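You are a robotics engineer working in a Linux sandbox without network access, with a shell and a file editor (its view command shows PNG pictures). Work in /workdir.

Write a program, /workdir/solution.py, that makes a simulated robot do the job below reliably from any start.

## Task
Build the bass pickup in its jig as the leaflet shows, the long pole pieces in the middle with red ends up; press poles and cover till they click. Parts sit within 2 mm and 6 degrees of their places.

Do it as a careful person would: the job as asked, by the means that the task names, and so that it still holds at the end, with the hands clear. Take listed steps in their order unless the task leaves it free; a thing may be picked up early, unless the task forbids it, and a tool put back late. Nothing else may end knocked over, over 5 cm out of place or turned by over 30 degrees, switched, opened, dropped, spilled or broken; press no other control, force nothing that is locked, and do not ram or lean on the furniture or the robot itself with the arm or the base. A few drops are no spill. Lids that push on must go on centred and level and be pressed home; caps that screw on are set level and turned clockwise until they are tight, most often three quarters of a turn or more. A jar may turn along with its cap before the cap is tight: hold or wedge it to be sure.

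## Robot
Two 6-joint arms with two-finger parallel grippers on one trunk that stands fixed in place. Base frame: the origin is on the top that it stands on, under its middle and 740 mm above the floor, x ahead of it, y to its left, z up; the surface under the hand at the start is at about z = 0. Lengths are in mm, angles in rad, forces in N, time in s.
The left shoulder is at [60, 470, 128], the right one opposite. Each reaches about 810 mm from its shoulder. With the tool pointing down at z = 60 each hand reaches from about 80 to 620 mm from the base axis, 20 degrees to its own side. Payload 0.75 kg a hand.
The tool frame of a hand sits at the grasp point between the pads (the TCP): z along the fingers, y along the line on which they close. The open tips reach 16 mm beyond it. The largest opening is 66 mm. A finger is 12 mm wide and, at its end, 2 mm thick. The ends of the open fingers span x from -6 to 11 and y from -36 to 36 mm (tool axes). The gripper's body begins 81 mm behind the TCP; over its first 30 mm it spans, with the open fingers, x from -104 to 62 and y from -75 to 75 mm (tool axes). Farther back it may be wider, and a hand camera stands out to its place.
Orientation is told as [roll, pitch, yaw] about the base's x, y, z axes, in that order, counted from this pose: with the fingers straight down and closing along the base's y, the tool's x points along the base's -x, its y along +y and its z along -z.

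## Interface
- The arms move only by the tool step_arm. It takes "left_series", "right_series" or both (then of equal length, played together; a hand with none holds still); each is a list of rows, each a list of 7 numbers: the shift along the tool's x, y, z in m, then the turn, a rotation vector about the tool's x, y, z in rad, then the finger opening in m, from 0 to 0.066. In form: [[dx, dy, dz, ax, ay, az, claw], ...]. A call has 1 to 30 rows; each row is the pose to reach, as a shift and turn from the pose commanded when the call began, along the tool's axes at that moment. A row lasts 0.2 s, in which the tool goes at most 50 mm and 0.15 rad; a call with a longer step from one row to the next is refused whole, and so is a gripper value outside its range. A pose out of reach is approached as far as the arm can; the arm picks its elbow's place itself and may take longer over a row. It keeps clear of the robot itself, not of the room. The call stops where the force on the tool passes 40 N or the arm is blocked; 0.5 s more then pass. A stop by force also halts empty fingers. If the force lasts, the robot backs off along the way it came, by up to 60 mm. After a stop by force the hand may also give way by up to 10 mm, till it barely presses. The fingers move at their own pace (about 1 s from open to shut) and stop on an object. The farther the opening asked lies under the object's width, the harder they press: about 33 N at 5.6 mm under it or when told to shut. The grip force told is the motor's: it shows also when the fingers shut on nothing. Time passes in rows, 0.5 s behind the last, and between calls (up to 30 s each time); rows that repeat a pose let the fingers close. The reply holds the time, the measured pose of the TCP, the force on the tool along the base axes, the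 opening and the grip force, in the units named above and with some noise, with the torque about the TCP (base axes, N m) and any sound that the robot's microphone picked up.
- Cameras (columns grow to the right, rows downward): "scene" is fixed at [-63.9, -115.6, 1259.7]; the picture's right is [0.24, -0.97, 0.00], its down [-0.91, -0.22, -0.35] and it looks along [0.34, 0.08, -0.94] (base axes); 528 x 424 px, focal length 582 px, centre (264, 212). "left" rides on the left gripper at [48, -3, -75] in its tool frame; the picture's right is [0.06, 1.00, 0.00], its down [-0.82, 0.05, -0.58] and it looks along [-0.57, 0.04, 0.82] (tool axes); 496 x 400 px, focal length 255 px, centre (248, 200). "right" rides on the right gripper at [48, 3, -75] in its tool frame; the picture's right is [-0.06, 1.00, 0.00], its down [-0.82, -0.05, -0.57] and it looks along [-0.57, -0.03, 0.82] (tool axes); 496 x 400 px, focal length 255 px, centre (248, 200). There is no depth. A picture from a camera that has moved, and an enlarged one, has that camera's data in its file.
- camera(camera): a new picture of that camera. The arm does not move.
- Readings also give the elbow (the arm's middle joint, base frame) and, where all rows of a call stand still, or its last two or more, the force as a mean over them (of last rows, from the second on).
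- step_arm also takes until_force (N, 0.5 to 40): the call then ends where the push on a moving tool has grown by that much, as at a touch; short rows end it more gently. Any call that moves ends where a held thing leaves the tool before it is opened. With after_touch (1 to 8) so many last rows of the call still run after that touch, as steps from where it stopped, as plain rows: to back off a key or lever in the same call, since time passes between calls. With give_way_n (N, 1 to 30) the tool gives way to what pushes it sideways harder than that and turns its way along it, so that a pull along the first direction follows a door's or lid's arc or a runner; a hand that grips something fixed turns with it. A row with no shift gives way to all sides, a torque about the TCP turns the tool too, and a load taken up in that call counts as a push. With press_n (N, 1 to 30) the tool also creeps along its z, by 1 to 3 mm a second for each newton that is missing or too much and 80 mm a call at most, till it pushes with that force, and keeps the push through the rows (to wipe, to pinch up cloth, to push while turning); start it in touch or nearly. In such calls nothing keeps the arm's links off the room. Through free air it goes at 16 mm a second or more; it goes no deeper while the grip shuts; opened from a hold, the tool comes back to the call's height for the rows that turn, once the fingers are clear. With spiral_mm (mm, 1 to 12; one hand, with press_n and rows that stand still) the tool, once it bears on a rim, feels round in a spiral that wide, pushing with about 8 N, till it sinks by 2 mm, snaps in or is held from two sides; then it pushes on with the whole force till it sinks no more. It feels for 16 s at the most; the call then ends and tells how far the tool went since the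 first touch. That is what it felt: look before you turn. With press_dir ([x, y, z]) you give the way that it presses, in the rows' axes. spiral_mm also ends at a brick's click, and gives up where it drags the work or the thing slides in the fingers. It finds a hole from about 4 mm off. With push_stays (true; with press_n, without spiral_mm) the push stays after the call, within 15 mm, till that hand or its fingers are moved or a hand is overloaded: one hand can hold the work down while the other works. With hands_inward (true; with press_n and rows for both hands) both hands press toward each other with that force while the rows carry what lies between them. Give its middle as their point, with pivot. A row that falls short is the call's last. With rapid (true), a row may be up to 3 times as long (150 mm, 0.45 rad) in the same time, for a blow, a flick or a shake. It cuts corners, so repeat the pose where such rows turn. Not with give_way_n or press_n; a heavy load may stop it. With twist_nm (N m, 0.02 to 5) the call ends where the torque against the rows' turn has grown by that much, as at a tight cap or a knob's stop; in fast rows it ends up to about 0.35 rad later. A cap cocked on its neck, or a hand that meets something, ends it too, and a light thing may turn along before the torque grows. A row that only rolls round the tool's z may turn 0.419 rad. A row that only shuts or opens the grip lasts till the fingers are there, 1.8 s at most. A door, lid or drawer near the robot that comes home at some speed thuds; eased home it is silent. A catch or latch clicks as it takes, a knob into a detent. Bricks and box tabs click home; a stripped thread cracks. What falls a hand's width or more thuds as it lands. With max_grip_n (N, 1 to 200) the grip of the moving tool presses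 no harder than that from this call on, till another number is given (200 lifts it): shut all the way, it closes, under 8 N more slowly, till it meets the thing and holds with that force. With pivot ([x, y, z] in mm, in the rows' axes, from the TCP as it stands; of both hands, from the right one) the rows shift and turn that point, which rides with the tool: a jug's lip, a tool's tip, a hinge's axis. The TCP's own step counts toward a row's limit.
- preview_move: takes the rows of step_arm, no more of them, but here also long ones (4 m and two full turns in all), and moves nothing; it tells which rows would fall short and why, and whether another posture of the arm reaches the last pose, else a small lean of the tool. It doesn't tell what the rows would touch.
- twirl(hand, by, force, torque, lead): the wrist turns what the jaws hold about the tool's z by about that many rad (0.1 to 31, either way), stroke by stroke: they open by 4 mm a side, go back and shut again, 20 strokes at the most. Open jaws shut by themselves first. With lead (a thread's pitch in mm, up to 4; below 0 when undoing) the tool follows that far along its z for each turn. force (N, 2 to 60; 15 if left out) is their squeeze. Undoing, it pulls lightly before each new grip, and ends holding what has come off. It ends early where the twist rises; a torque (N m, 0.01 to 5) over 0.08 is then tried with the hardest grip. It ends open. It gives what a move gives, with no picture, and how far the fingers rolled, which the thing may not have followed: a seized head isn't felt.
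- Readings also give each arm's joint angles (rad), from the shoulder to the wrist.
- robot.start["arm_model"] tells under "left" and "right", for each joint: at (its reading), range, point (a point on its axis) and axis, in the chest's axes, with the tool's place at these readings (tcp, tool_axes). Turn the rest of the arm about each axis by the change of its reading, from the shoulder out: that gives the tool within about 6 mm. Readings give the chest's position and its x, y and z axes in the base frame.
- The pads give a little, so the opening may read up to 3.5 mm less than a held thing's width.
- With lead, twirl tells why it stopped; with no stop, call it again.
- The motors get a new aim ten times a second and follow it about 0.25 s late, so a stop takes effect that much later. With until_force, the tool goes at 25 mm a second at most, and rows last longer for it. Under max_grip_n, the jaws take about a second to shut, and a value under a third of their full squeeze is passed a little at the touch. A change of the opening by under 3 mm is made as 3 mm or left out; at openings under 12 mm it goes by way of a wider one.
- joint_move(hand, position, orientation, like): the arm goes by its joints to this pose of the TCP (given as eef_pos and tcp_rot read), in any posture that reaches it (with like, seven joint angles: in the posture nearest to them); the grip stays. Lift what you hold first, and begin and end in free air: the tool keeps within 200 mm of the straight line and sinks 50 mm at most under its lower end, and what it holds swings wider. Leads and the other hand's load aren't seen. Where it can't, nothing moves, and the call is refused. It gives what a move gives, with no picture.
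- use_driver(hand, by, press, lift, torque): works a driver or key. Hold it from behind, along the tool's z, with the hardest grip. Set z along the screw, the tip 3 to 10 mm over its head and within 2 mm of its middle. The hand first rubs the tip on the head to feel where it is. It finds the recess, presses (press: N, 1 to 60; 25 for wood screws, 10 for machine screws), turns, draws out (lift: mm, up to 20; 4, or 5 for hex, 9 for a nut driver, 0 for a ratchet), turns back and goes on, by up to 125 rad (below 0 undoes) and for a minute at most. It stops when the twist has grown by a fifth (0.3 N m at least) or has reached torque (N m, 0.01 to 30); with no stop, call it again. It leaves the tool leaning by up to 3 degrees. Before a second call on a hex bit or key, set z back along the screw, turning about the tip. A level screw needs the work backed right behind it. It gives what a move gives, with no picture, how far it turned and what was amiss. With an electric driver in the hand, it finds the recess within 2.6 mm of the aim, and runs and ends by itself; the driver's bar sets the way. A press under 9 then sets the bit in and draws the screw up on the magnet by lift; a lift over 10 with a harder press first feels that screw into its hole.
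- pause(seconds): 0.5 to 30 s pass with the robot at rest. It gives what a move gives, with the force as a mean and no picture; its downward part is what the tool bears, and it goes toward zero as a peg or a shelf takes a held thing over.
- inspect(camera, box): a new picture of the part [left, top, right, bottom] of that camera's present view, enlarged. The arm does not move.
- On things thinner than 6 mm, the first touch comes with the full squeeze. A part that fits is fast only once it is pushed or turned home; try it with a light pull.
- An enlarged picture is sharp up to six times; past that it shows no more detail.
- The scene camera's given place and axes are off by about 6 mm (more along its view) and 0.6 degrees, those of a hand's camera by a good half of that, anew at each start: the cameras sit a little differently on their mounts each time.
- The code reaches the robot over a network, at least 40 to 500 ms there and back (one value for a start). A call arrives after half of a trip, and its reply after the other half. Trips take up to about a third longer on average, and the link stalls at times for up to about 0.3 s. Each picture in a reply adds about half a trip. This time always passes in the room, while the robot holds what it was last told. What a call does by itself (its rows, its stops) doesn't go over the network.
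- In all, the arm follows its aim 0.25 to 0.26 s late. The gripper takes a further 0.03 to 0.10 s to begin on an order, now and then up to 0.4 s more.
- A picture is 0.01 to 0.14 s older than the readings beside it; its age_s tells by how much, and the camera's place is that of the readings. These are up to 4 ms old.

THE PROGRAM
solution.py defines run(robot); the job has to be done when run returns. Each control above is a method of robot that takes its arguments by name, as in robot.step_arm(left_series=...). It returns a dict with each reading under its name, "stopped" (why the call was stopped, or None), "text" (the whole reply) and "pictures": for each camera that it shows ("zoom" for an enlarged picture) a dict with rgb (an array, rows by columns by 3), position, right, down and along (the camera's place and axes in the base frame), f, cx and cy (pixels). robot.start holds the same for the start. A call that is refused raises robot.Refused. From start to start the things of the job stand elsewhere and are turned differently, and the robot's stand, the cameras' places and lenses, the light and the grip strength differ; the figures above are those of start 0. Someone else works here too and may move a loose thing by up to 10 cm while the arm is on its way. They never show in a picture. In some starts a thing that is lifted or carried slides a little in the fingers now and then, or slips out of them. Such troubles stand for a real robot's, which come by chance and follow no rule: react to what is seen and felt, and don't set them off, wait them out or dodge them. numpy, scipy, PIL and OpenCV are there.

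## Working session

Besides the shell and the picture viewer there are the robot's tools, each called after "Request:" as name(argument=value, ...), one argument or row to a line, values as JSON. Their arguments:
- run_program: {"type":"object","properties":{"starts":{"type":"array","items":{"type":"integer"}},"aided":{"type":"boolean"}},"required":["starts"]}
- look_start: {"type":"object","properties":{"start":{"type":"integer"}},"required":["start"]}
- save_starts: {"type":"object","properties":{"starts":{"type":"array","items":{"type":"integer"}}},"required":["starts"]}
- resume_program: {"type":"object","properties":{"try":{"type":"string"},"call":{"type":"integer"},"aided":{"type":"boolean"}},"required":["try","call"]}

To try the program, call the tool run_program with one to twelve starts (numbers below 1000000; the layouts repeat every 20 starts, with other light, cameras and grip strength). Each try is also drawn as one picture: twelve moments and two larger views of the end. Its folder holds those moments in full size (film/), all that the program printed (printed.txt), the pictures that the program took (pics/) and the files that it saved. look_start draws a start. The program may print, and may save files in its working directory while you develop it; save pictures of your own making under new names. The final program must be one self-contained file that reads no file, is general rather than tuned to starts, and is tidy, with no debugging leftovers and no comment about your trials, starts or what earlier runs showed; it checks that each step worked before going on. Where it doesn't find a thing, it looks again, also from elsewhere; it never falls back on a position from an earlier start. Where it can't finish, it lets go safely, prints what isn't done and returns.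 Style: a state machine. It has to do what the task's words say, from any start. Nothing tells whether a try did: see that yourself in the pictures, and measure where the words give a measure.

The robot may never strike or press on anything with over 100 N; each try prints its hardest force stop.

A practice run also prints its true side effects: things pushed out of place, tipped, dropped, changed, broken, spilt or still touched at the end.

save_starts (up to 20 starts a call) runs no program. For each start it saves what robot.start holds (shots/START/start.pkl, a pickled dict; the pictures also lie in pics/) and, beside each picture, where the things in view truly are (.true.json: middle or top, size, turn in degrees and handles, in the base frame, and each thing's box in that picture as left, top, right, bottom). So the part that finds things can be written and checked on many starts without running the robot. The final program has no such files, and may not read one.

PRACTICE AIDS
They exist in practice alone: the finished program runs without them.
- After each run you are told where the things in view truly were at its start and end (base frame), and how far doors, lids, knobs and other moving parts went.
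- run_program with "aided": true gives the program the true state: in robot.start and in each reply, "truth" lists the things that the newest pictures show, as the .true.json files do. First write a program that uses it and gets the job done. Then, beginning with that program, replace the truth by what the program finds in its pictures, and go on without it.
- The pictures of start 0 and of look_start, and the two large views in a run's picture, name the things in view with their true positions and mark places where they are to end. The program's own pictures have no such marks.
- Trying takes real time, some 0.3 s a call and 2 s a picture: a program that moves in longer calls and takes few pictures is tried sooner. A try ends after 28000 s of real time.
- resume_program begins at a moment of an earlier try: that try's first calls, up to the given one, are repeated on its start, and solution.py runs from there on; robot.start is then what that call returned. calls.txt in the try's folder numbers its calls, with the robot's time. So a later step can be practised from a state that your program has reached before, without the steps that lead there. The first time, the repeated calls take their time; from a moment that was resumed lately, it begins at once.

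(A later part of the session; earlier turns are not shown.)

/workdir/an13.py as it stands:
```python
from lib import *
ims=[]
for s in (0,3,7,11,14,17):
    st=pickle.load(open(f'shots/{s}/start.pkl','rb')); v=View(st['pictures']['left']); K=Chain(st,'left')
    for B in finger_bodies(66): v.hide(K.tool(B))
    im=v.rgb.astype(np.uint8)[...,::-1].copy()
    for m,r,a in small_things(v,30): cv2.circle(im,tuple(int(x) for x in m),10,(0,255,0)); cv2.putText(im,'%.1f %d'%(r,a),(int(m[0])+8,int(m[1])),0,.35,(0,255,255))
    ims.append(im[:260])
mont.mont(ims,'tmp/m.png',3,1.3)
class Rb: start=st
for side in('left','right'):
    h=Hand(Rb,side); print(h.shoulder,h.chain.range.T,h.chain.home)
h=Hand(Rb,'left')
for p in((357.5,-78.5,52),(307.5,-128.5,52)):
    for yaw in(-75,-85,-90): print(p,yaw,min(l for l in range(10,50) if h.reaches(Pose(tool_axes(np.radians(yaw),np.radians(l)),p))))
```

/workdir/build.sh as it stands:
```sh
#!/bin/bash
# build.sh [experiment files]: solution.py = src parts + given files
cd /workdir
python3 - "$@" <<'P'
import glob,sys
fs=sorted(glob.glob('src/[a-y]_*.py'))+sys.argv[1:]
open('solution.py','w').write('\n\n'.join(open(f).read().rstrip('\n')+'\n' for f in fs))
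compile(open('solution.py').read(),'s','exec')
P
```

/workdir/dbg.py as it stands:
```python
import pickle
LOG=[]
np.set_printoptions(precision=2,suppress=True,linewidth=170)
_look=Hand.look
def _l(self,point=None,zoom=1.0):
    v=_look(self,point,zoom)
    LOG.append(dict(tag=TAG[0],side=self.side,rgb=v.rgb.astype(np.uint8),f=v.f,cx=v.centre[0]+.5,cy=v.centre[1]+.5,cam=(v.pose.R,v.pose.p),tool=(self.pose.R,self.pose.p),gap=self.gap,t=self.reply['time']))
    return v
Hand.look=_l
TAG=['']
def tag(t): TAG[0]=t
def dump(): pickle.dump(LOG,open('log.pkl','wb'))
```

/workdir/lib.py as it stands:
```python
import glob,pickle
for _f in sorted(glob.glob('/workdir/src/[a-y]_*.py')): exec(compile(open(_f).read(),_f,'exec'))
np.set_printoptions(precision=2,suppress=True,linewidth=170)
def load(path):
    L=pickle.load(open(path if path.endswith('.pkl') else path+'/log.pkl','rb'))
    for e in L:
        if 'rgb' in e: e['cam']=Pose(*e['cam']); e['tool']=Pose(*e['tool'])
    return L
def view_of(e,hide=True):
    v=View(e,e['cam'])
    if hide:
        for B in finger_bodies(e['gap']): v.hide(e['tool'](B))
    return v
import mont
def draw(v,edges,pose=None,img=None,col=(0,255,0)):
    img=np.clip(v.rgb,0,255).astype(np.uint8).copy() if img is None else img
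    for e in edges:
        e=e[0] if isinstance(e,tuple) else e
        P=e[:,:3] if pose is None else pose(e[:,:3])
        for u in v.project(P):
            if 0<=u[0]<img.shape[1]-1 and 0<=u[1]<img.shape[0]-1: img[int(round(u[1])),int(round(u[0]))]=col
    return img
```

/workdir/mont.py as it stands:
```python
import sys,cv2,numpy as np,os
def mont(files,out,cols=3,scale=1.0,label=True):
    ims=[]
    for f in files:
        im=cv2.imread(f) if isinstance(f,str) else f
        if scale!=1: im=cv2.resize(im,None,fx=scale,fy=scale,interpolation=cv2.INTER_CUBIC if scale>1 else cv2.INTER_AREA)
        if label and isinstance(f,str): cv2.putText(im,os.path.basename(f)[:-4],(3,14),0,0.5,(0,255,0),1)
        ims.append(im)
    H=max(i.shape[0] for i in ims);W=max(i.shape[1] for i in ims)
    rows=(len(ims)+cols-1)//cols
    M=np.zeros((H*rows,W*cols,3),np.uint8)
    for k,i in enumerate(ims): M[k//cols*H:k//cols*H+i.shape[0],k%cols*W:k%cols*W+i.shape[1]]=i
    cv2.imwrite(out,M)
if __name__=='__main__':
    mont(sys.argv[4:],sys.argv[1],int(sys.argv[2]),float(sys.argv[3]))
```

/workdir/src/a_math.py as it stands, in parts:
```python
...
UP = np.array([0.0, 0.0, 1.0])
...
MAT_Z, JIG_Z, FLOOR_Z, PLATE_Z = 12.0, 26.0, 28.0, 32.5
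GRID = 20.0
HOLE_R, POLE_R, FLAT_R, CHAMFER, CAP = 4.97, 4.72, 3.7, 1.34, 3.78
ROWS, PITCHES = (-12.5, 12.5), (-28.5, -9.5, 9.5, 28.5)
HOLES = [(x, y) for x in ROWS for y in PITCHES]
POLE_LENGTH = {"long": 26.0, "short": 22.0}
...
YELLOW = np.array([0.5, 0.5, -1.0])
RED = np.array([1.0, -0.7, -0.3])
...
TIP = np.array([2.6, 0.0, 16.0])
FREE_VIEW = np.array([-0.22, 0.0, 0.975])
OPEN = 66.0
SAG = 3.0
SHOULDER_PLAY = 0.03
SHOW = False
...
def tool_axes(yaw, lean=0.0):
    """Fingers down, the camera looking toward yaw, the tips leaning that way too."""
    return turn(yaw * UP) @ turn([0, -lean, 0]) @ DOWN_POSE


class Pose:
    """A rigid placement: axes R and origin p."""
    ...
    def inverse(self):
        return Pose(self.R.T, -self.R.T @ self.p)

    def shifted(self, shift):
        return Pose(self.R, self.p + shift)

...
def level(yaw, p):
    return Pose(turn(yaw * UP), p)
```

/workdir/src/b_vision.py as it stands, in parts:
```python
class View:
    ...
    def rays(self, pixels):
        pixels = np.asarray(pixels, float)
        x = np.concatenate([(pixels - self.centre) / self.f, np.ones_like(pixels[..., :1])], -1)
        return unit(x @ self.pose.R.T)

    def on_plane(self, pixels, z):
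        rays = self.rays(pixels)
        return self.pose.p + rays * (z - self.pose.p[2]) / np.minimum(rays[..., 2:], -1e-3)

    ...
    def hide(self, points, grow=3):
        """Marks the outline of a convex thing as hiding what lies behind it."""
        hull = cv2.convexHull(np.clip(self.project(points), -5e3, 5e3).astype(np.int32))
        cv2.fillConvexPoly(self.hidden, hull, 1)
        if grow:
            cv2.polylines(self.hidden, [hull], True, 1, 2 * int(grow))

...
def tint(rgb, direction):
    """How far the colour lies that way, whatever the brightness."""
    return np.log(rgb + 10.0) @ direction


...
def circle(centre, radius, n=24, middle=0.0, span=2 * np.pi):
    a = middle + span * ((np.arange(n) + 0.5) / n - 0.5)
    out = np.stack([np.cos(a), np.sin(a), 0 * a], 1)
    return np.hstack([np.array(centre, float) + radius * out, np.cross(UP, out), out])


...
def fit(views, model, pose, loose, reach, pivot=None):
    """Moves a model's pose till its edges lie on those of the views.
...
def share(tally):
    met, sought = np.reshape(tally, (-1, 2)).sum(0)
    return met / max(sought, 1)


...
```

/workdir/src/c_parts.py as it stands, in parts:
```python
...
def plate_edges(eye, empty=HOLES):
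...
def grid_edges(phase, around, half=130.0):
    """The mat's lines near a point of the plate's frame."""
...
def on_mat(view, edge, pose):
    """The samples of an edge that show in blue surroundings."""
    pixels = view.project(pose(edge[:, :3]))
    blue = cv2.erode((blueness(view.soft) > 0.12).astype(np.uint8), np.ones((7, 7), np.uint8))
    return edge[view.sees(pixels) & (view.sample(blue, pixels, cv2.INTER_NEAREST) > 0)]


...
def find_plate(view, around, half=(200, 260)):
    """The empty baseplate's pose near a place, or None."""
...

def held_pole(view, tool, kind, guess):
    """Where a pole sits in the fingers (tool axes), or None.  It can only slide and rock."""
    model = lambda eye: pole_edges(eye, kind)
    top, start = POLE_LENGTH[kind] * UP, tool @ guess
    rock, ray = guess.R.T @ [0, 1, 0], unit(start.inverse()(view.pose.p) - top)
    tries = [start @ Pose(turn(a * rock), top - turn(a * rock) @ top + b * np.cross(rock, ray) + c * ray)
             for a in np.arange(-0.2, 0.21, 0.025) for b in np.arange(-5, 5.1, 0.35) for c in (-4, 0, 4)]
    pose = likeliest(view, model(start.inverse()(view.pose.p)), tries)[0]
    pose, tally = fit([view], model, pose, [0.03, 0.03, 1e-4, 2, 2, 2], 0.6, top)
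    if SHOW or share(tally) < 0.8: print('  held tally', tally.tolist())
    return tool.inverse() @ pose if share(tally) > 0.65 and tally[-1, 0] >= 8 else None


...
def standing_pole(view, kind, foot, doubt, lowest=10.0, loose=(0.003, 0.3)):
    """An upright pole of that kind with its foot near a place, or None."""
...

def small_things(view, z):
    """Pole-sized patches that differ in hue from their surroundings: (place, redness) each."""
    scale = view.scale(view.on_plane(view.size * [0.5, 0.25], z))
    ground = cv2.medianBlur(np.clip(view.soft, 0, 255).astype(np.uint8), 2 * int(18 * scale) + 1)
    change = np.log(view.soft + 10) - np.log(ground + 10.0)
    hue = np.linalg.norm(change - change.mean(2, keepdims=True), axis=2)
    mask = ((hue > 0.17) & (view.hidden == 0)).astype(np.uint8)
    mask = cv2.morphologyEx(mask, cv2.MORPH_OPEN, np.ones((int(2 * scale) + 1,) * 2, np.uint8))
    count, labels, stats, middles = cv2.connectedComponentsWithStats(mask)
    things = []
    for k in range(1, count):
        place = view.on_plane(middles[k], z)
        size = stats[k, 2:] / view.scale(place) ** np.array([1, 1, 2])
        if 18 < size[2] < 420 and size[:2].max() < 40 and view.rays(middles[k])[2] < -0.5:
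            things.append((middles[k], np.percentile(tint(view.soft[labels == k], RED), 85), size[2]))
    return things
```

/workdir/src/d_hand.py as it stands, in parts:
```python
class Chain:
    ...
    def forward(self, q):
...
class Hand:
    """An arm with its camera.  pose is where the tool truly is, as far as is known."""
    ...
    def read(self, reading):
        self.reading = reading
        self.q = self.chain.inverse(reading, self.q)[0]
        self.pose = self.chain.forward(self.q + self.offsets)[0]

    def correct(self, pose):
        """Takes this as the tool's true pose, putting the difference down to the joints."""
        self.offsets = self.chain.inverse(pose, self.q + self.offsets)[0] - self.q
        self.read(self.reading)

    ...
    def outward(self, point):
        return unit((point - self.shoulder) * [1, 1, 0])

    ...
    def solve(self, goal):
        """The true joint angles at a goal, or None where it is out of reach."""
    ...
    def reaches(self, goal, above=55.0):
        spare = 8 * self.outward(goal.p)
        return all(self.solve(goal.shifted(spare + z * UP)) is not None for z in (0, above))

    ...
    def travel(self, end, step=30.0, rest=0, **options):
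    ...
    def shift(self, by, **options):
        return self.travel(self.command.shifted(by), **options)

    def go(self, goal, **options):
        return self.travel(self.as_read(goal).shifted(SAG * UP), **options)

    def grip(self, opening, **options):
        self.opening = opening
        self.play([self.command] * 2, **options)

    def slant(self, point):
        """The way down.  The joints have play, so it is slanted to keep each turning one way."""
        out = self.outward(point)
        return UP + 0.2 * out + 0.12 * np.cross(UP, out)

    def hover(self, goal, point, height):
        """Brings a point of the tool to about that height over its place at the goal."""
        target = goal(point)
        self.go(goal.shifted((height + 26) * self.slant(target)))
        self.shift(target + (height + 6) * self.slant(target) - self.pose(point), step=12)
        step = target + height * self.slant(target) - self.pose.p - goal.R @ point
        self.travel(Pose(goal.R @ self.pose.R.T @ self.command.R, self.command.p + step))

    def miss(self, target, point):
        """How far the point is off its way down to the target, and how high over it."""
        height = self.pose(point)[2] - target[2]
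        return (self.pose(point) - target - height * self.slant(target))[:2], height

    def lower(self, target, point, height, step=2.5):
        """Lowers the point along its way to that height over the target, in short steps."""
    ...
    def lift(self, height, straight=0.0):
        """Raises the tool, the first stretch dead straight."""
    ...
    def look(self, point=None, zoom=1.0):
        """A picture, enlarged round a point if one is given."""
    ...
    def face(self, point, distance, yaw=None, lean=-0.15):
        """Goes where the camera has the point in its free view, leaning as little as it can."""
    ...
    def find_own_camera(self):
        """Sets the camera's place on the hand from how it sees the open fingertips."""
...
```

View /workdir/tmp/m.png

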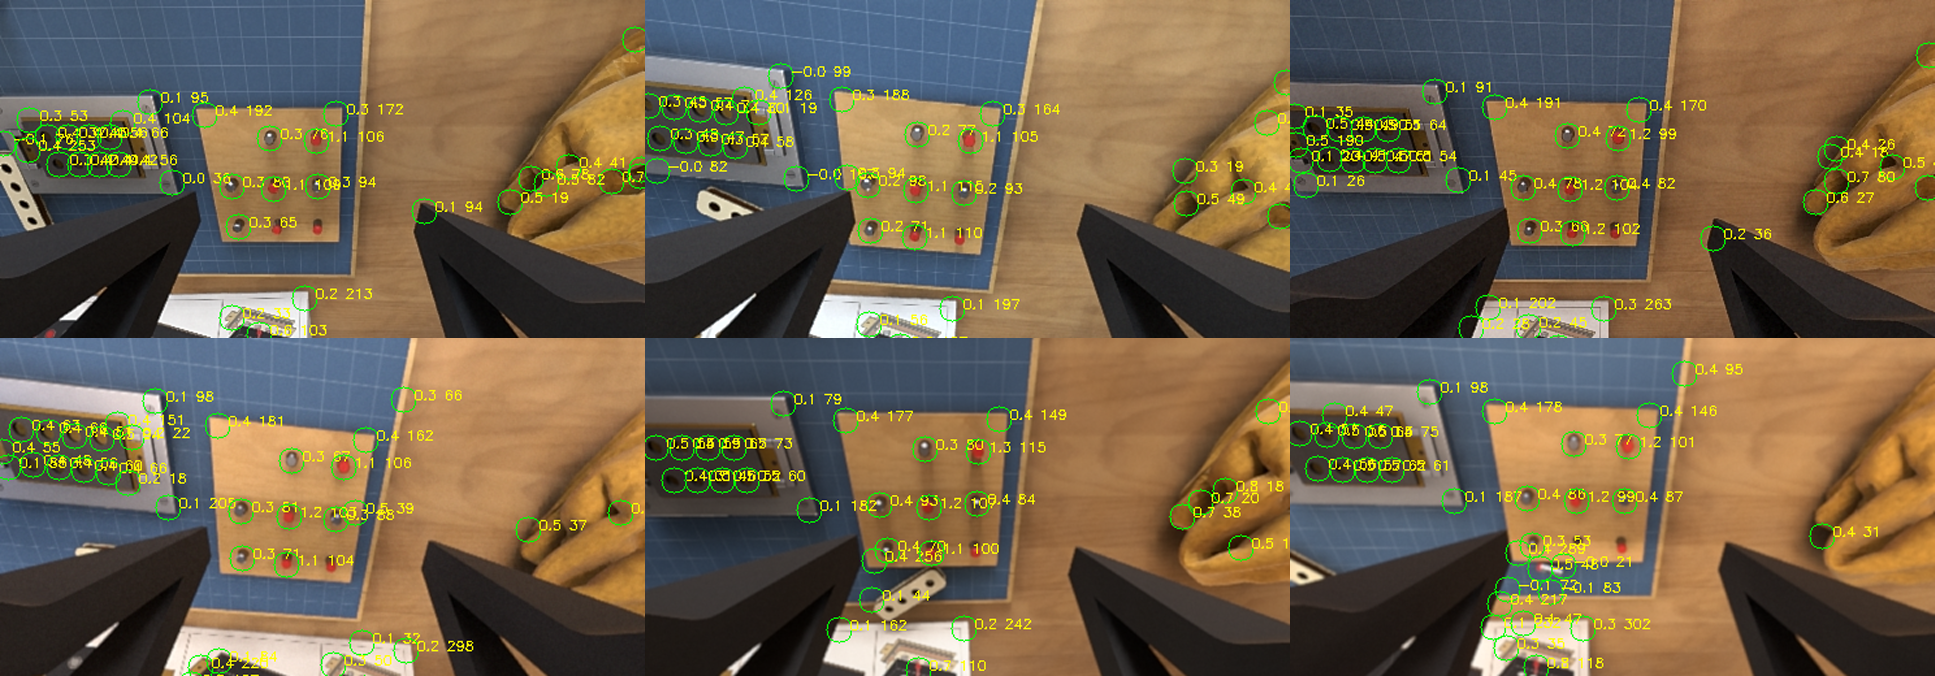

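```bash
cd /workdir && python3 - <<'E'
s=open('src/c_parts.py').read()
s=s[:s.index('def small_things')]
s+='''def small_things(view, z):
    """Pole-sized patches that differ in hue from their surroundings: (pixel, redness, area) each."""
    scale = view.scale(view.on_plane(view.size * [0.5, 0.25], z))
    disc = cv2.getStructuringElement(cv2.MORPH_ELLIPSE, (2 * int(8.5 * scale) + 1,) * 2)
    yellow, red = (tint(view.soft, colour).astype(np.float32) for colour in (YELLOW, RED))
    masks = [cv2.morphologyEx(red, cv2.MORPH_TOPHAT, disc) > 0.5,
             cv2.morphologyEx(yellow, cv2.MORPH_BLACKHAT, disc) > 0.25,
             cv2.morphologyEx(yellow, cv2.MORPH_TOPHAT, disc) > 0.25]
    things = []
    for mask in masks:
        mask = (mask & (view.hidden == 0)).astype(np.uint8)
        mask = cv2.morphologyEx(mask, cv2.MORPH_OPEN, np.ones((int(3 * scale) + 1,) * 2, np.uint8))
        count, labels, stats, middles = cv2.connectedComponentsWithStats(mask)
        for k in range(1, count):
            size = stats[k, 2:] / view.scale(view.on_plane(middles[k], z)) ** np.array([1, 1, 2])
            fresh = all(np.linalg.norm(middles[k] - other[0]) > 7 * scale for other in things)
            if fresh and 22 < size[2] < 420 and size[:2].max() < 40 and view.rays(middles[k])[2] < -0.5:
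                things.append((middles[k], np.percentile(red[labels == k], 85), size[2]))
    return things
'''
open('src/c_parts.py','w').write(s)
E
cat > src/e_job.py <<'E'
class Trouble(Exception):
    """A step can't be done."""


def lean_of(held):
    """The lean of the tool at which a held thing stands upright."""
    return float(np.arctan2(-held.R[0, 2], -held.R[2, 2]))


class Job:
    """The assembly as a state machine: each state is a method that gives the next one."""

    def __init__(self, robot):
        self.robot = robot
        self.left, self.right = Hand(robot, "left"), Hand(robot, "right")
        self.board = None
        self.seated = {}
        self.tries = {}
        self.held = self.found = self.hole = None

    # Shared steps

    def attempt(self, what, limit):
        self.tries[what] = self.tries.get(what, 0) + 1
        if self.tries[what] > limit:
            raise Trouble(f"too many tries: {what}")

    def park(self, hand):
        side = np.sign(hand.shoulder[1])
        hand.go(Pose(tool_axes(-side * 0.3), [290, side * 330, 240]))

    def rise(self, hand, z):
        if hand.pose.p[2] < z - 15:
            hand.go(hand.pose.shifted((z - hand.pose.p[2] + 8) * UP))

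    def landmarks(self, eye):
        """The edges of what stands in the jig so far."""
        return plate_edges(eye, [hole for hole in HOLES if hole not in self.seated])

    def lock(self, hand, point=None, zoom=1.0, reach=3.0):
        """Looks, and corrects the hand's pose by the jig and the mat.  Gives the view or None."""
        view = hand.look(point, zoom)
        for hole, kind in self.seated.items():
            view.hide(self.board(pole_body(kind) + [*hole, FLOOR_Z]))
        around = self.board.inverse()(view.on_plane(view.size * [0.5, 0.3], MAT_Z))
        grid = on_mat(view, grid_edges(GRID_PHASE, around), self.board)
        model = lambda eye: self.landmarks(eye) + [(grid, "grid")]
        pose, tally = fit([view], model, self.board, [0.03] * 3 + [4] * 3, reach, around)
        good = share(tally) > 0.55 and tally[:, 0].sum() > 60
        old = hand.pose
        if good:
            hand.correct(self.board @ pose.inverse() @ hand.pose)
            view.pose = hand.pose @ hand.mount
        if SHOW or not good or np.linalg.norm(hand.pose.p - old.p) > 5: print(' fix', good, hand.pose.p - old.p, tally.tolist())
        return view if good else None

    def sight_plate(self, hand, around):
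        """Finds the empty baseplate from above; the first sighting sets the board's frame."""
        for aside in ([0, 0, 0], [-60, 60, 0], [40, -80, 0]):
            hand.face(around + aside, 290)
            pose = find_plate(hand.look(), around)
            if pose is not None:
                if self.board is None:
                    self.board = level(pose.yaw, pose(PLATE_Z * UP) * [1, 1, 0])
                hand.correct(self.board @ pose.inverse() @ hand.pose)
                return
        raise Trouble("the baseplate isn't in sight")

    def settle_in(self, hand, around):
        """Ties a hand and its camera to the board."""
        self.sight_plate(hand, around)
        self.lock(hand)
        side = np.sign(hand.shoulder[1])
        for spot in ([-70, 110, MAT_Z], [60, 150, MAT_Z], [-40, 210, MAT_Z]):
            hand.face(self.board(np.multiply(spot, [1, side, 1])), 220, lean=0.0)
            if hand.find_own_camera():
                break
        self.sight_plate(hand, self.board.p)
        if not self.lock(hand):
            raise Trouble("the jig can't be made out")

    # States

    def locate(self):
        self.park(self.left)
        self.settle_in(self.right, np.array([340.0, -50.0, PLATE_Z]))
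        self.park(self.right)
        self.settle_in(self.left, self.board(PLATE_Z * UP))
        self.yaw = self.board.yaw - np.pi / 2
        far = [self.board([*hole, 52]) for hole in HOLES]
        self.lean = next(lean for lean in np.arange(0.28, 0.9, 0.02) if all(
            self.left.reaches(Pose(tool_axes(self.yaw, lean - 0.04), p)) for p in far))
        return self.choose_hole

    def choose_hole(self):
        waiting = sorted((hole for hole in HOLES if hole not in self.seated),
                         key=lambda hole: (abs(hole[1]), hole[1], -hole[0]))
        if not waiting:
            return self.find_coil
        self.hole = waiting[0]
        self.kind = "long" if abs(self.hole[1]) < 19 else "short"
        return self.find_pole

    def find_pole(self):
        self.attempt(("pole", self.hole), 6)
        hand, length = self.left, POLE_LENGTH[self.kind]
        self.rise(hand, 110)
        for spot in ([30, 165], ):
            hand.face(self.board([*spot, MAT_Z]), 210, self.yaw + 0.4)
            view = self.lock(hand, reach=5.0) or hand.look()
            things = []
            for pixel, red, area in small_things(view, 30):
                top = view.on_plane(pixel, MAT_Z + length - 1)
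                in_jig = np.all(np.abs(self.board.inverse()(top)[:2]) < [44, 74])
                if not in_jig and (red > 0.8) == (self.kind == "long"):
                    things.append((np.linalg.norm(top - self.board([*spot, 0])) + abs(area - 80), top))
            for _, top in sorted(things, key=lambda thing: thing[0])[:8]:
                self.found = standing_pole(hand.look(top, 6), self.kind, top - (length - 1) * UP, 3.5)
                if self.found is not None:
                    return self.take_pole
        raise Trouble(f"no {self.kind} pole is in sight")

    def take_pole(self):
        hand, axes = self.left, tool_axes(self.yaw, self.lean)
        grasp = lambda pole: Pose(axes, pole.p + POLE_GRIP * UP - axes @ TIP)
        hand.opening = 26.0
        hand.hover(grasp(self.found), TIP, 30)
        self.lock(hand)
        foot = self.found.p
        pole = standing_pole(hand.look(foot + 20 * UP, 4), self.kind, foot, 4.5)
        if pole is None:
            return self.find_pole
        if not hand.lower(grasp(pole)(TIP), TIP, 0.3, 3.5):
            hand.lift(50)
            return self.find_pole
        hand.grip(0.0)
        self.held = hand.pose.inverse() @ pole
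        self.held.p[1] = 0
        hand.lift(58, straight=11)
        return self.carry_pole if self.sight_held_pole() else self.let_go

    def sight_held_pole(self):
        hand = self.left
        if not 6 < hand.gap < 10.5:
            return False
        view = hand.look((hand.pose @ self.held)(POLE_LENGTH[self.kind] / 2 * UP), 4)
        held = held_pole(view, hand.pose, self.kind, self.held)
        if held is not None:
            if np.linalg.norm(held.p - self.held.p) > 0.7: print('  slid', held.p - self.held.p, np.degrees(lean_of(held) - lean_of(self.held)))
            self.held = held
        return held is not None

    def carry_pole(self):
        hand, mouth = self.left, self.board([*self.hole, PLATE_Z])
        axes = tool_axes(self.yaw, lean_of(self.held))
        hand.hover(Pose(axes, mouth - axes @ self.held.p), self.held.p, 27)
        self.lock(hand)
        return self.insert_pole if self.sight_held_pole() else self.let_go

    def insert_pole(self):
        self.attempt(("insert", self.hole), 8)
        hand, mouth = self.left, self.board([*self.hole, PLATE_Z])
        hand.lower(mouth, self.held.p, 14)
        self.lock(hand, mouth, 2, 1.5)
        if not self.sight_held_pole():
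            return self.let_go
        foot, clicks = self.held.p, hand.clicks
        hand.lower(mouth, foot, 4.0)
        aside, above = hand.miss(mouth, foot)
        print(' aim', self.hole, aside, round(above, 1), end=' ')
        if np.linalg.norm(aside) < 1.3:
            hand.shift(-(above + 4.5) * hand.slant(mouth) - np.r_[0.8 * aside, 0], step=2.5)
            eased = hand.command
            for k in range(9):
                depth = mouth[2] - hand.pose(foot)[2]
                print('%.1f/%.0f' % (depth, hand.force[2]), end=' ')
                if hand.clicks > clicks or depth > 7 or (k > 1 and depth < 1.5):
                    break
                hand.shift(-2.0 * (UP + 0.33 * hand.outward(mouth)))
            print('CLICK' if hand.clicks > clicks else 'none', (hand.pose(foot) - mouth)[:2])
            if hand.clicks > clicks or depth > 3:
                self.clicked = hand.clicks > clicks
                hand.travel(Pose(eased.R, hand.command.p + 0.6 * (eased.p - hand.command.p)))
                hand.grip(20.0)
                hand.lift(42, straight=6)
                return self.check_pole
        hand.lift(30)
        return self.carry_pole if self.sight_held_pole() else self.let_go

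    def check_pole(self):
        hand, foot = self.left, self.board([*self.hole, FLOOR_Z])
        self.seated[self.hole] = self.kind
        self.lock(hand)
        pole = standing_pole(hand.look(foot + 20 * UP, 5), self.kind, foot, 2.0, 12, (0.02, 2.0))
        print(' seated', None if pole is None else (pole(POLE_LENGTH[self.kind] * UP) - foot - POLE_LENGTH[self.kind] * UP), 't', hand.reply['time'])
        return self.choose_hole

    def let_go(self):
        raise Trouble("the pole is lost")

    def find_coil(self):
        return None
E
python3 - <<'E'
s=open('/workdir/src/a_math.py').read()
s=s.replace("GRID = 20.0\n","GRID, GRID_PHASE = 20.0, (14.0, 14.0)\n").replace("OPEN = 66.0\n","OPEN = 66.0\nPOLE_GRIP = 13.5\n")
open('/workdir/src/a_math.py','w').write(s)
s=open('/workdir/src/c_parts.py').read()
s=s.replace('def held_pole','''def pole_body(kind):
    return np.vstack([circle(z * UP, POLE_R, 12)[:, :3] for z in (0, POLE_LENGTH[kind])])


def held_pole''')
open('/workdir/src/c_parts.py','w').write(s)
E
cat > dbgrun.py <<'E'
def run(robot):
    job=Job(robot); state=job.locate
    try:
        while state:
            tag(state.__name__); state=state()
    except Trouble as t: print('TROUBLE',t,TAG)
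    finally: dump()
    job.rise(job.left,150); job.park(job.left)
E
python3 an13.py >/dev/null; ./build.sh dbg.py dbgrun.py
```

```text
(no output)
```

Request:
run_program(
  starts=[0,8,3],
)

```text
start 0: the program ran to its end; ended at 244 s after 266 calls; force stops 0; side effects: none; picture: runs/011_start0/film.png
truly, at the start (base frame, mm): pickup coil middle [393.0, -140.0, 18.0], turned -3.0 degrees; pickup coil middle [486.0, -223.0, 18.0], turned -98.0 degrees; short pole piece middle [380.0, 165.0, 23.0], turned -90.0 degrees; long pole piece middle [425.0, 165.0, 25.0], turned -90.0 degrees; long pole piece middle [335.0, 165.0, 25.0], turned -90.0 degrees; short pole piece middle [380.0, 81.0, 23.0], turned -90.0 degrees; short pole piece middle [425.0, 81.0, 23.0], turned -90.0 degrees; long pole piece middle [380.0, 123.0, 25.0], turned -90.0 degrees; long pole piece middle [425.0, 123.0, 25.0], turned -90.0 degrees; short pole piece middle [335.0, 123.0, 23.0], turned -90.0 degrees; pickup cover middle [211.0, -132.0, 18.0], turned -89.0 degrees; pickup baseplate middle [345.0, -50.0, 29.0], turned -90.0 degrees; pickup project board middle [365.0, -50.0, 16.0], turned -90.0 degrees; pickup leaflet middle [636.0, -56.0, 133.0], turned -88.0 degrees; tour t-shirt middle [364.0, 436.0, 35.0], its own corners (two of the hem, then the upper outer ends) [[388.0, 376.0, 1.0], [341.0, 427.0, 1.0], [375.0, 542.0, 1.0], [403.0, 460.0, 1.0]], the middle of its top edge [386.0, 452.0, 77.0], 17% lying open
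truly, at the end (base frame, mm): pickup coil middle [393.0, -140.0, 18.0], turned -3.0 degrees; pickup coil middle [486.0, -223.0, 18.0], turned -98.0 degrees; short pole piece middle [380.0, 165.0, 23.0], turned -90.0 degrees; long pole piece middle [357.0, -40.0, 41.0], turned -89.0 degrees; long pole piece middle [335.0, 165.0, 25.0], turned -90.0 degrees; short pole piece middle [380.0, 81.0, 23.0], turned -90.0 degrees; short pole piece middle [425.0, 81.0, 23.0], turned -90.0 degrees; long pole piece middle [357.0, -59.0, 42.0], turned -90.0 degrees; long pole piece middle [332.0, -59.0, 41.0], turned -89.0 degrees; short pole piece middle [335.0, 123.0, 23.0], turned -90.0 degrees; pickup cover middle [210.0, -132.0, 18.0], turned -90.0 degrees; tour t-shirt middle [364.0, 436.0, 35.0], its own corners (two of the hem, then the upper outer ends) [[388.0, 376.0, 1.0], [341.0, 427.0, 1.0], [375.0, 542.0, 1.0], [403.0, 460.0, 1.0]], the middle of its top edge [386.0, 452.0, 77.0], 17% lying open; orange patch plug middle [292.0, -489.0, 7.0], turned 172.0 degrees; orange patch plug middle [328.0, -489.0, 7.0], turned 11.0 degrees; red patch plug middle [253.0, -489.0, 7.0], turned 8.0 degrees; red patch plug middle [217.0, -489.0, 7.0], turned 155.0 degrees
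 fix True [15.82 -4.64 -4.11] [[80, 132], [129, 129], [465, 595]]
 fix True [20.26 -5.38 -3.65] [[108, 132], [130, 130], [510, 560]]
 fix True [10.18  7.99 -6.5 ] [[83, 132], [130, 130], [669, 747]]
 fix True [ 8.49  4.45 -3.74] [[87, 132], [130, 130], [606, 669]]
  slid [ 0.78 -0.14 -0.31] 0.8943715663787873
 fix True [ 5.91  2.32 -2.02] [[47, 69], [102, 105], [195, 212]]
 aim (12.5, -9.5) [2.62 1.23] 0.2  aim (12.5, -9.5) [0.03 0.33] 2.8 1.5/6 3.8/5 3.8/5 3.7/5 3.7/7 3.8/8 3.8/8 4.1/8 4.1/10 none [-0.72  0.65]
 seated [-0.45  0.86  1.06] t 87.4
 fix True [-5.53  1.03  1.23] [[73, 82], [97, 107], [324, 380]]
  slid [ 1.35 -0.14 -0.47] 0.09254696803243452
 fix True [ 5.16 -2.29 -1.07] [[52, 56], [54, 89], [198, 231]]
 aim (-12.5, -9.5) [4.56 0.96] -0.6  aim (-12.5, -9.5) [-0.24 -0.05] 2.5 2.3/3 4.1/7 5.2/8 CLICK [0.05 0.07]
 seated [0.17 0.69 0.99] t 150.4
 fix True [-6.34  0.83  0.73] [[72, 86], [73, 87], [328, 381]]
  slid [ 1.06 -0.11 -0.06] 0.3857601018672738
 fix False [0. 0. 0.] [[14, 75], [11, 64], [112, 240]]
 fix False [0. 0. 0.] [[6, 70], [3, 66], [25, 47]]
 aim (12.5, 9.5) [-0.23 -0.34] 4.4 -1.1/9 -1.1/11 -1.1/12 none [ 0.8  -1.79]
 fix True [ 5.78  0.38 -2.05] [[69, 89], [64, 64], [223, 238]]
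 aim (12.5, 9.5) [1.44 1.23] -0.6  aim (12.5, 9.5) [-0.41  0.04] 2.6 2.2/8 4.7/6 4.8/9 4.8/9 4.8/11 4.8/9 4.8/10 4.8/11 4.9/13 CLICK [0.16 1.08]
 seated [-0.15  1.35  0.86] t 236.3
 fix True [-5.03  0.88  1.12] [[71, 79], [49, 69], [325, 378]]
TROUBLE no long pole is in sight ['find_pole']

start 8: the program crashed; ended at 27 s after 18 calls; force stops 0; side effects: none; picture: runs/011_start8/film.png
truly, at the start (base frame, mm): pickup coil middle [330.0, -308.0, 18.0], turned -49.0 degrees; pickup coil middle [430.0, -168.0, 18.0], turned 143.0 degrees; short pole piece middle [330.0, 115.0, 23.0], turned -90.0 degrees; long pole piece middle [375.0, 115.0, 25.0], turned -90.0 degrees; long pole piece middle [285.0, 115.0, 25.0], turned -90.0 degrees; short pole piece middle [330.0, 31.0, 23.0], turned -90.0 degrees; short pole piece middle [375.0, 31.0, 23.0], turned -90.0 degrees; long pole piece middle [330.0, 73.0, 25.0], turned -90.0 degrees; long pole piece middle [375.0, 73.0, 25.0], turned -90.0 degrees; short pole piece middle [285.0, 73.0, 23.0], turned -90.0 degrees; pickup baseplate middle [295.0, -100.0, 29.0], turned -90.0 degrees; pickup project board middle [315.0, -100.0, 16.0], turned -90.0 degrees; pickup leaflet middle [591.0, -99.0, 133.0], turned -90.0 degrees; tour t-shirt middle [314.0, 386.0, 35.0], its own corners (two of the hem, then the upper outer ends) [[338.0, 326.0, 1.0], [291.0, 377.0, 1.0], [325.0, 492.0, 1.0], [353.0, 410.0, 1.0]], the middle of its top edge [336.0, 402.0, 77.0], 17% lying open
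truly, at the end (base frame, mm): pickup coil middle [330.0, -308.0, 18.0], turned -49.0 degrees; pickup coil middle [430.0, -168.0, 18.0], turned 143.0 degrees; short pole piece middle [330.0, 115.0, 23.0], turned -90.0 degrees; long pole piece middle [375.0, 115.0, 25.0], turned -90.0 degrees; long pole piece middle [285.0, 115.0, 25.0], turned -90.0 degrees; short pole piece middle [330.0, 31.0, 23.0], turned -90.0 degrees; short pole piece middle [375.0, 31.0, 23.0], turned -90.0 degrees; long pole piece middle [330.0, 73.0, 25.0], turned -90.0 degrees; long pole piece middle [375.0, 73.0, 25.0], turned -90.0 degrees; short pole piece middle [285.0, 73.0, 23.0], turned -90.0 degrees; pickup cover middle [197.0, -210.0, 22.0], turned 44.0 degrees; pickup baseplate middle [295.0, -100.0, 29.0], turned -90.0 degrees; pickup project board middle [315.0, -100.0, 16.0], turned -90.0 degrees; orange patch plug middle [278.0, -539.0, 7.0], turned 11.0 degrees; orange patch plug middle [242.0, -539.0, 7.0], turned 172.0 degrees; pickup leaflet middle [591.0, -99.0, 133.0], turned -90.0 degrees
 fix True [-5.65 -6.7  -6.15] [[55, 68], [68, 68], [383, 435]]
 fix True [19.69 -2.15 -1.59] [[127, 132], [128, 128], [506, 528]]
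 fix True [  8.05   9.01 -11.35] [[80, 132], [131, 131], [618, 722]]
 fix True [ 6.12  6.12 -7.52] [[80, 132], [130, 130], [632, 701]]
Traceback (most recent call last):
  File "solution.py", line 965, in run
    tag(state.__name__); state=state()
                               ~~~~~^^
  File "solution.py", line 833, in locate
    self.lean = next(lean for lean in np.arange(0.28, 0.9, 0.02) if all(
                ~~~~^^^^^^^^^^^^^^^^^^^^^^^^^^^^^^^^^^^^^^^^^^^^^^^^^^^^
StopIteration

start 3: the program ran to its end; ended at 239 s after 213 calls; force stops 0; side effects: none; picture: runs/011_start3/film.png
truly, at the start (base frame, mm): pickup coil middle [424.0, -179.0, 18.0], turned -121.0 degrees; pickup coil middle [429.0, -33.0, 18.0], turned 65.0 degrees; short pole piece middle [380.0, 165.0, 23.0], turned -90.0 degrees; long pole piece middle [425.0, 165.0, 25.0], turned -90.0 degrees; long pole piece middle [335.0, 165.0, 25.0], turned -90.0 degrees; short pole piece middle [380.0, 81.0, 23.0], turned -90.0 degrees; short pole piece middle [425.0, 81.0, 23.0], turned -90.0 degrees; long pole piece middle [380.0, 123.0, 25.0], turned -90.0 degrees; long pole piece middle [425.0, 123.0, 25.0], turned -90.0 degrees; short pole piece middle [335.0, 123.0, 23.0], turned -90.0 degrees; pickup cover middle [214.0, -196.0, 20.0], turned -143.0 degrees; pickup baseplate middle [345.0, -50.0, 29.0], turned -90.0 degrees; pickup project board middle [365.0, -50.0, 16.0], turned -90.0 degrees; tour t-shirt middle [364.0, 436.0, 35.0], its own corners (two of the hem, then the upper outer ends) [[388.0, 376.0, 1.0], [341.0, 427.0, 1.0], [375.0, 542.0, 1.0], [403.0, 460.0, 1.0]], the middle of its top edge [386.0, 452.0, 77.0], 17% lying open; pickup leaflet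 middle [625.0, -38.0, 133.0], turned -88.0 degrees; orange patch plug middle [328.0, -489.0, 7.0], turned 11.0 degrees
truly, at the end (base frame, mm): pickup coil middle [422.0, -177.0, 18.0], turned -120.0 degrees; pickup coil middle [427.0, -31.0, 18.0], turned 65.0 degrees; short pole piece middle [378.0, 167.0, 23.0], turned -90.0 degrees; long pole piece middle [355.0, -38.0, 41.0], turned -91.0 degrees; long pole piece middle [333.0, 167.0, 25.0], turned -90.0 degrees; short pole piece middle [378.0, 83.0, 23.0], turned -90.0 degrees; short pole piece middle [423.0, 83.0, 23.0], turned -90.0 degrees; long pole piece middle [355.0, -57.0, 41.0], turned -91.0 degrees; long pole piece middle [330.0, -57.0, 41.0], turned -113.0 degrees; short pole piece middle [333.0, 125.0, 23.0], turned -90.0 degrees; pickup cover middle [212.0, -194.0, 20.0], turned -143.0 degrees; tour t-shirt middle [364.0, 436.0, 35.0], its own corners (two of the hem, then the upper outer ends) [[388.0, 376.0, 1.0], [341.0, 427.0, 1.0], [375.0, 542.0, 1.0], [403.0, 460.0, 1.0]], the middle of its top edge [386.0, 452.0, 77.0], 17% lying open; orange patch plug middle [292.0, -489.0, 7.0], turned 172.0 degrees; red patch plug middle [253.0, -489.0, 7.0], turned 8.0 degrees; orange patch plug middle [328.0, -489.0, 7.0], turned 11.0 degrees; orange patch lead middle [310.0, -600.0, 3.0]
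 fix True [17.38 -3.03 -2.67] [[122, 132], [130, 130], [527, 569]]
 fix True [11.93 -1.89 -2.97] [[122, 132], [129, 129], [569, 605]]
 fix True [ 9.12  8.58 -8.92] [[82, 132], [131, 131], [516, 627]]
 fix True [ 8.68  6.38 -4.7 ] [[82, 132], [130, 130], [552, 623]]
  standing tally [[5, 20], [16, 16], [24, 24], [28, 28]]
 fix False [0. 0. 0.] [[47, 68], [0, 64], [100, 145]]
 fix False [0. 0. 0.] [[47, 68], [0, 64], [95, 143]]
 aim (12.5, -9.5) [ 0.21 -0.18] 3.4 3.8/4 3.9/4 3.9/4 4.9/6 CLICK [-0.37  0.25]
 seated [-0.09  0.44 -0.03] t 99.8
 aim (-12.5, -9.5) [-0.56 -0.11] 2.4 3.6/4 3.7/6 3.7/7 3.7/8 3.8/7 3.9/8 3.9/9 4.9/10 CLICK [ 0.23 -0.41]
 seated [0.   0.75 0.54] t 168.4
  slid [0.18 0.   0.81] -0.12297920864260946
 aim (12.5, 9.5) [-0.01  0.27] 2.5 3.8/1 3.9/3 4.1/6 4.3/7 4.3/6 4.3/8 5.1/8 CLICK [ 0.08 -0.27]
 seated [-0.17  1.18  0.99] t 231.4
  standing tally [[3, 20], [13, 16], [5, 24], [6, 28]]
TROUBLE no long pole is in sight ['find_pole']
```

```bash
cd /workdir && cat > an14.py <<'E'
from lib import *
ims=[]
L=load('runs/011_start3'); print([(i,e['tag'][:8]) for i,e in enumerate(L)][:22])
L0=load('runs/011_start0')
for e in [L[1],L[9],L[10],L[15],L[17],L[20]]:
    ims.append(e['rgb'][...,::-1].copy())
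mont.mont(ims,'tmp/m.png',3,1.2)
st=pickle.load(open(f'shots/8/start.pkl','rb'))
class Rb: start=st
h=Hand(Rb,'left')
KP=np.array([43,265,227,10,37,10])*1000.
for p in((357.5,-78.5,52),(332.5,-21.5,52),(307.5,-128.5,52),(380,123,35)):
  for l in (18,24,30,36):
    g=Pose(tool_axes(np.radians(-90),np.radians(l)),p); q=h.solve(g)
    if q is None: print(p,l,None); continue
    J=h.chain.forward(q)[1]; out=h.outward(g.p); a=np.linalg.solve(J,np.r_[-UP,0,0,0]); b=np.linalg.solve(J,np.r_[-out,0,0,0])
    C=J[:3]@np.diag(1/KP)@J[:3].T@UP
    print(p,l,q,'down',a[1:3]*1e3,'in',b[1:3]*1e3,'window',-a[1:3]/b[1:3],'C',C[2].round(2),(C@out/C[2]).round(2),(C@np.cross(UP,out)/C[2]).round(2))
E
python3 an14.py
```

```text
[(0, 'locate'), (1, 'locate'), (2, 'locate'), (3, 'locate'), (4, 'locate'), (5, 'locate'), (6, 'locate'), (7, 'locate'), (8, 'locate'), (9, 'locate'), (10, 'find_pol'), (11, 'find_pol'), (12, 'take_pol'), (13, 'take_pol'), (14, 'find_pol'), (15, 'find_pol'), (16, 'take_pol'), (17, 'take_pol'), (18, 'take_pol'), (19, 'carry_po'), (20, 'carry_po'), (21, 'insert_p')]
(357.5, -78.5, 52) 18 None
(357.5, -78.5, 52) 24 None
(357.5, -78.5, 52) 30 None
(357.5, -78.5, 52) 36 None
(332.5, -21.5, 52) 18 None
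(332.5, -21.5, 52) 24 None
(332.5, -21.5, 52) 30 None
(332.5, -21.5, 52) 36 None
(307.5, -128.5, 52) 18 None
(307.5, -128.5, 52) 24 None
(307.5, -128.5, 52) 30 None
(307.5, -128.5, 52) 36 None
(380, 123, 35) 18 [ 0.73  0.4   1.71  0.31  0.84 -1.03] down [1.7  1.06] in [-2.78  4.66] window [ 0.61 -0.23] C 1.4 0.66 -0.31
(380, 123, 35) 24 [ 0.69  0.38  1.78  0.47  0.76 -1.19] down [1.82 0.98] in [-2.69  4.49] window [ 0.68 -0.22] C 1.52 0.68 -0.3
(380, 123, 35) 30 None
(380, 123, 35) 36 None
```

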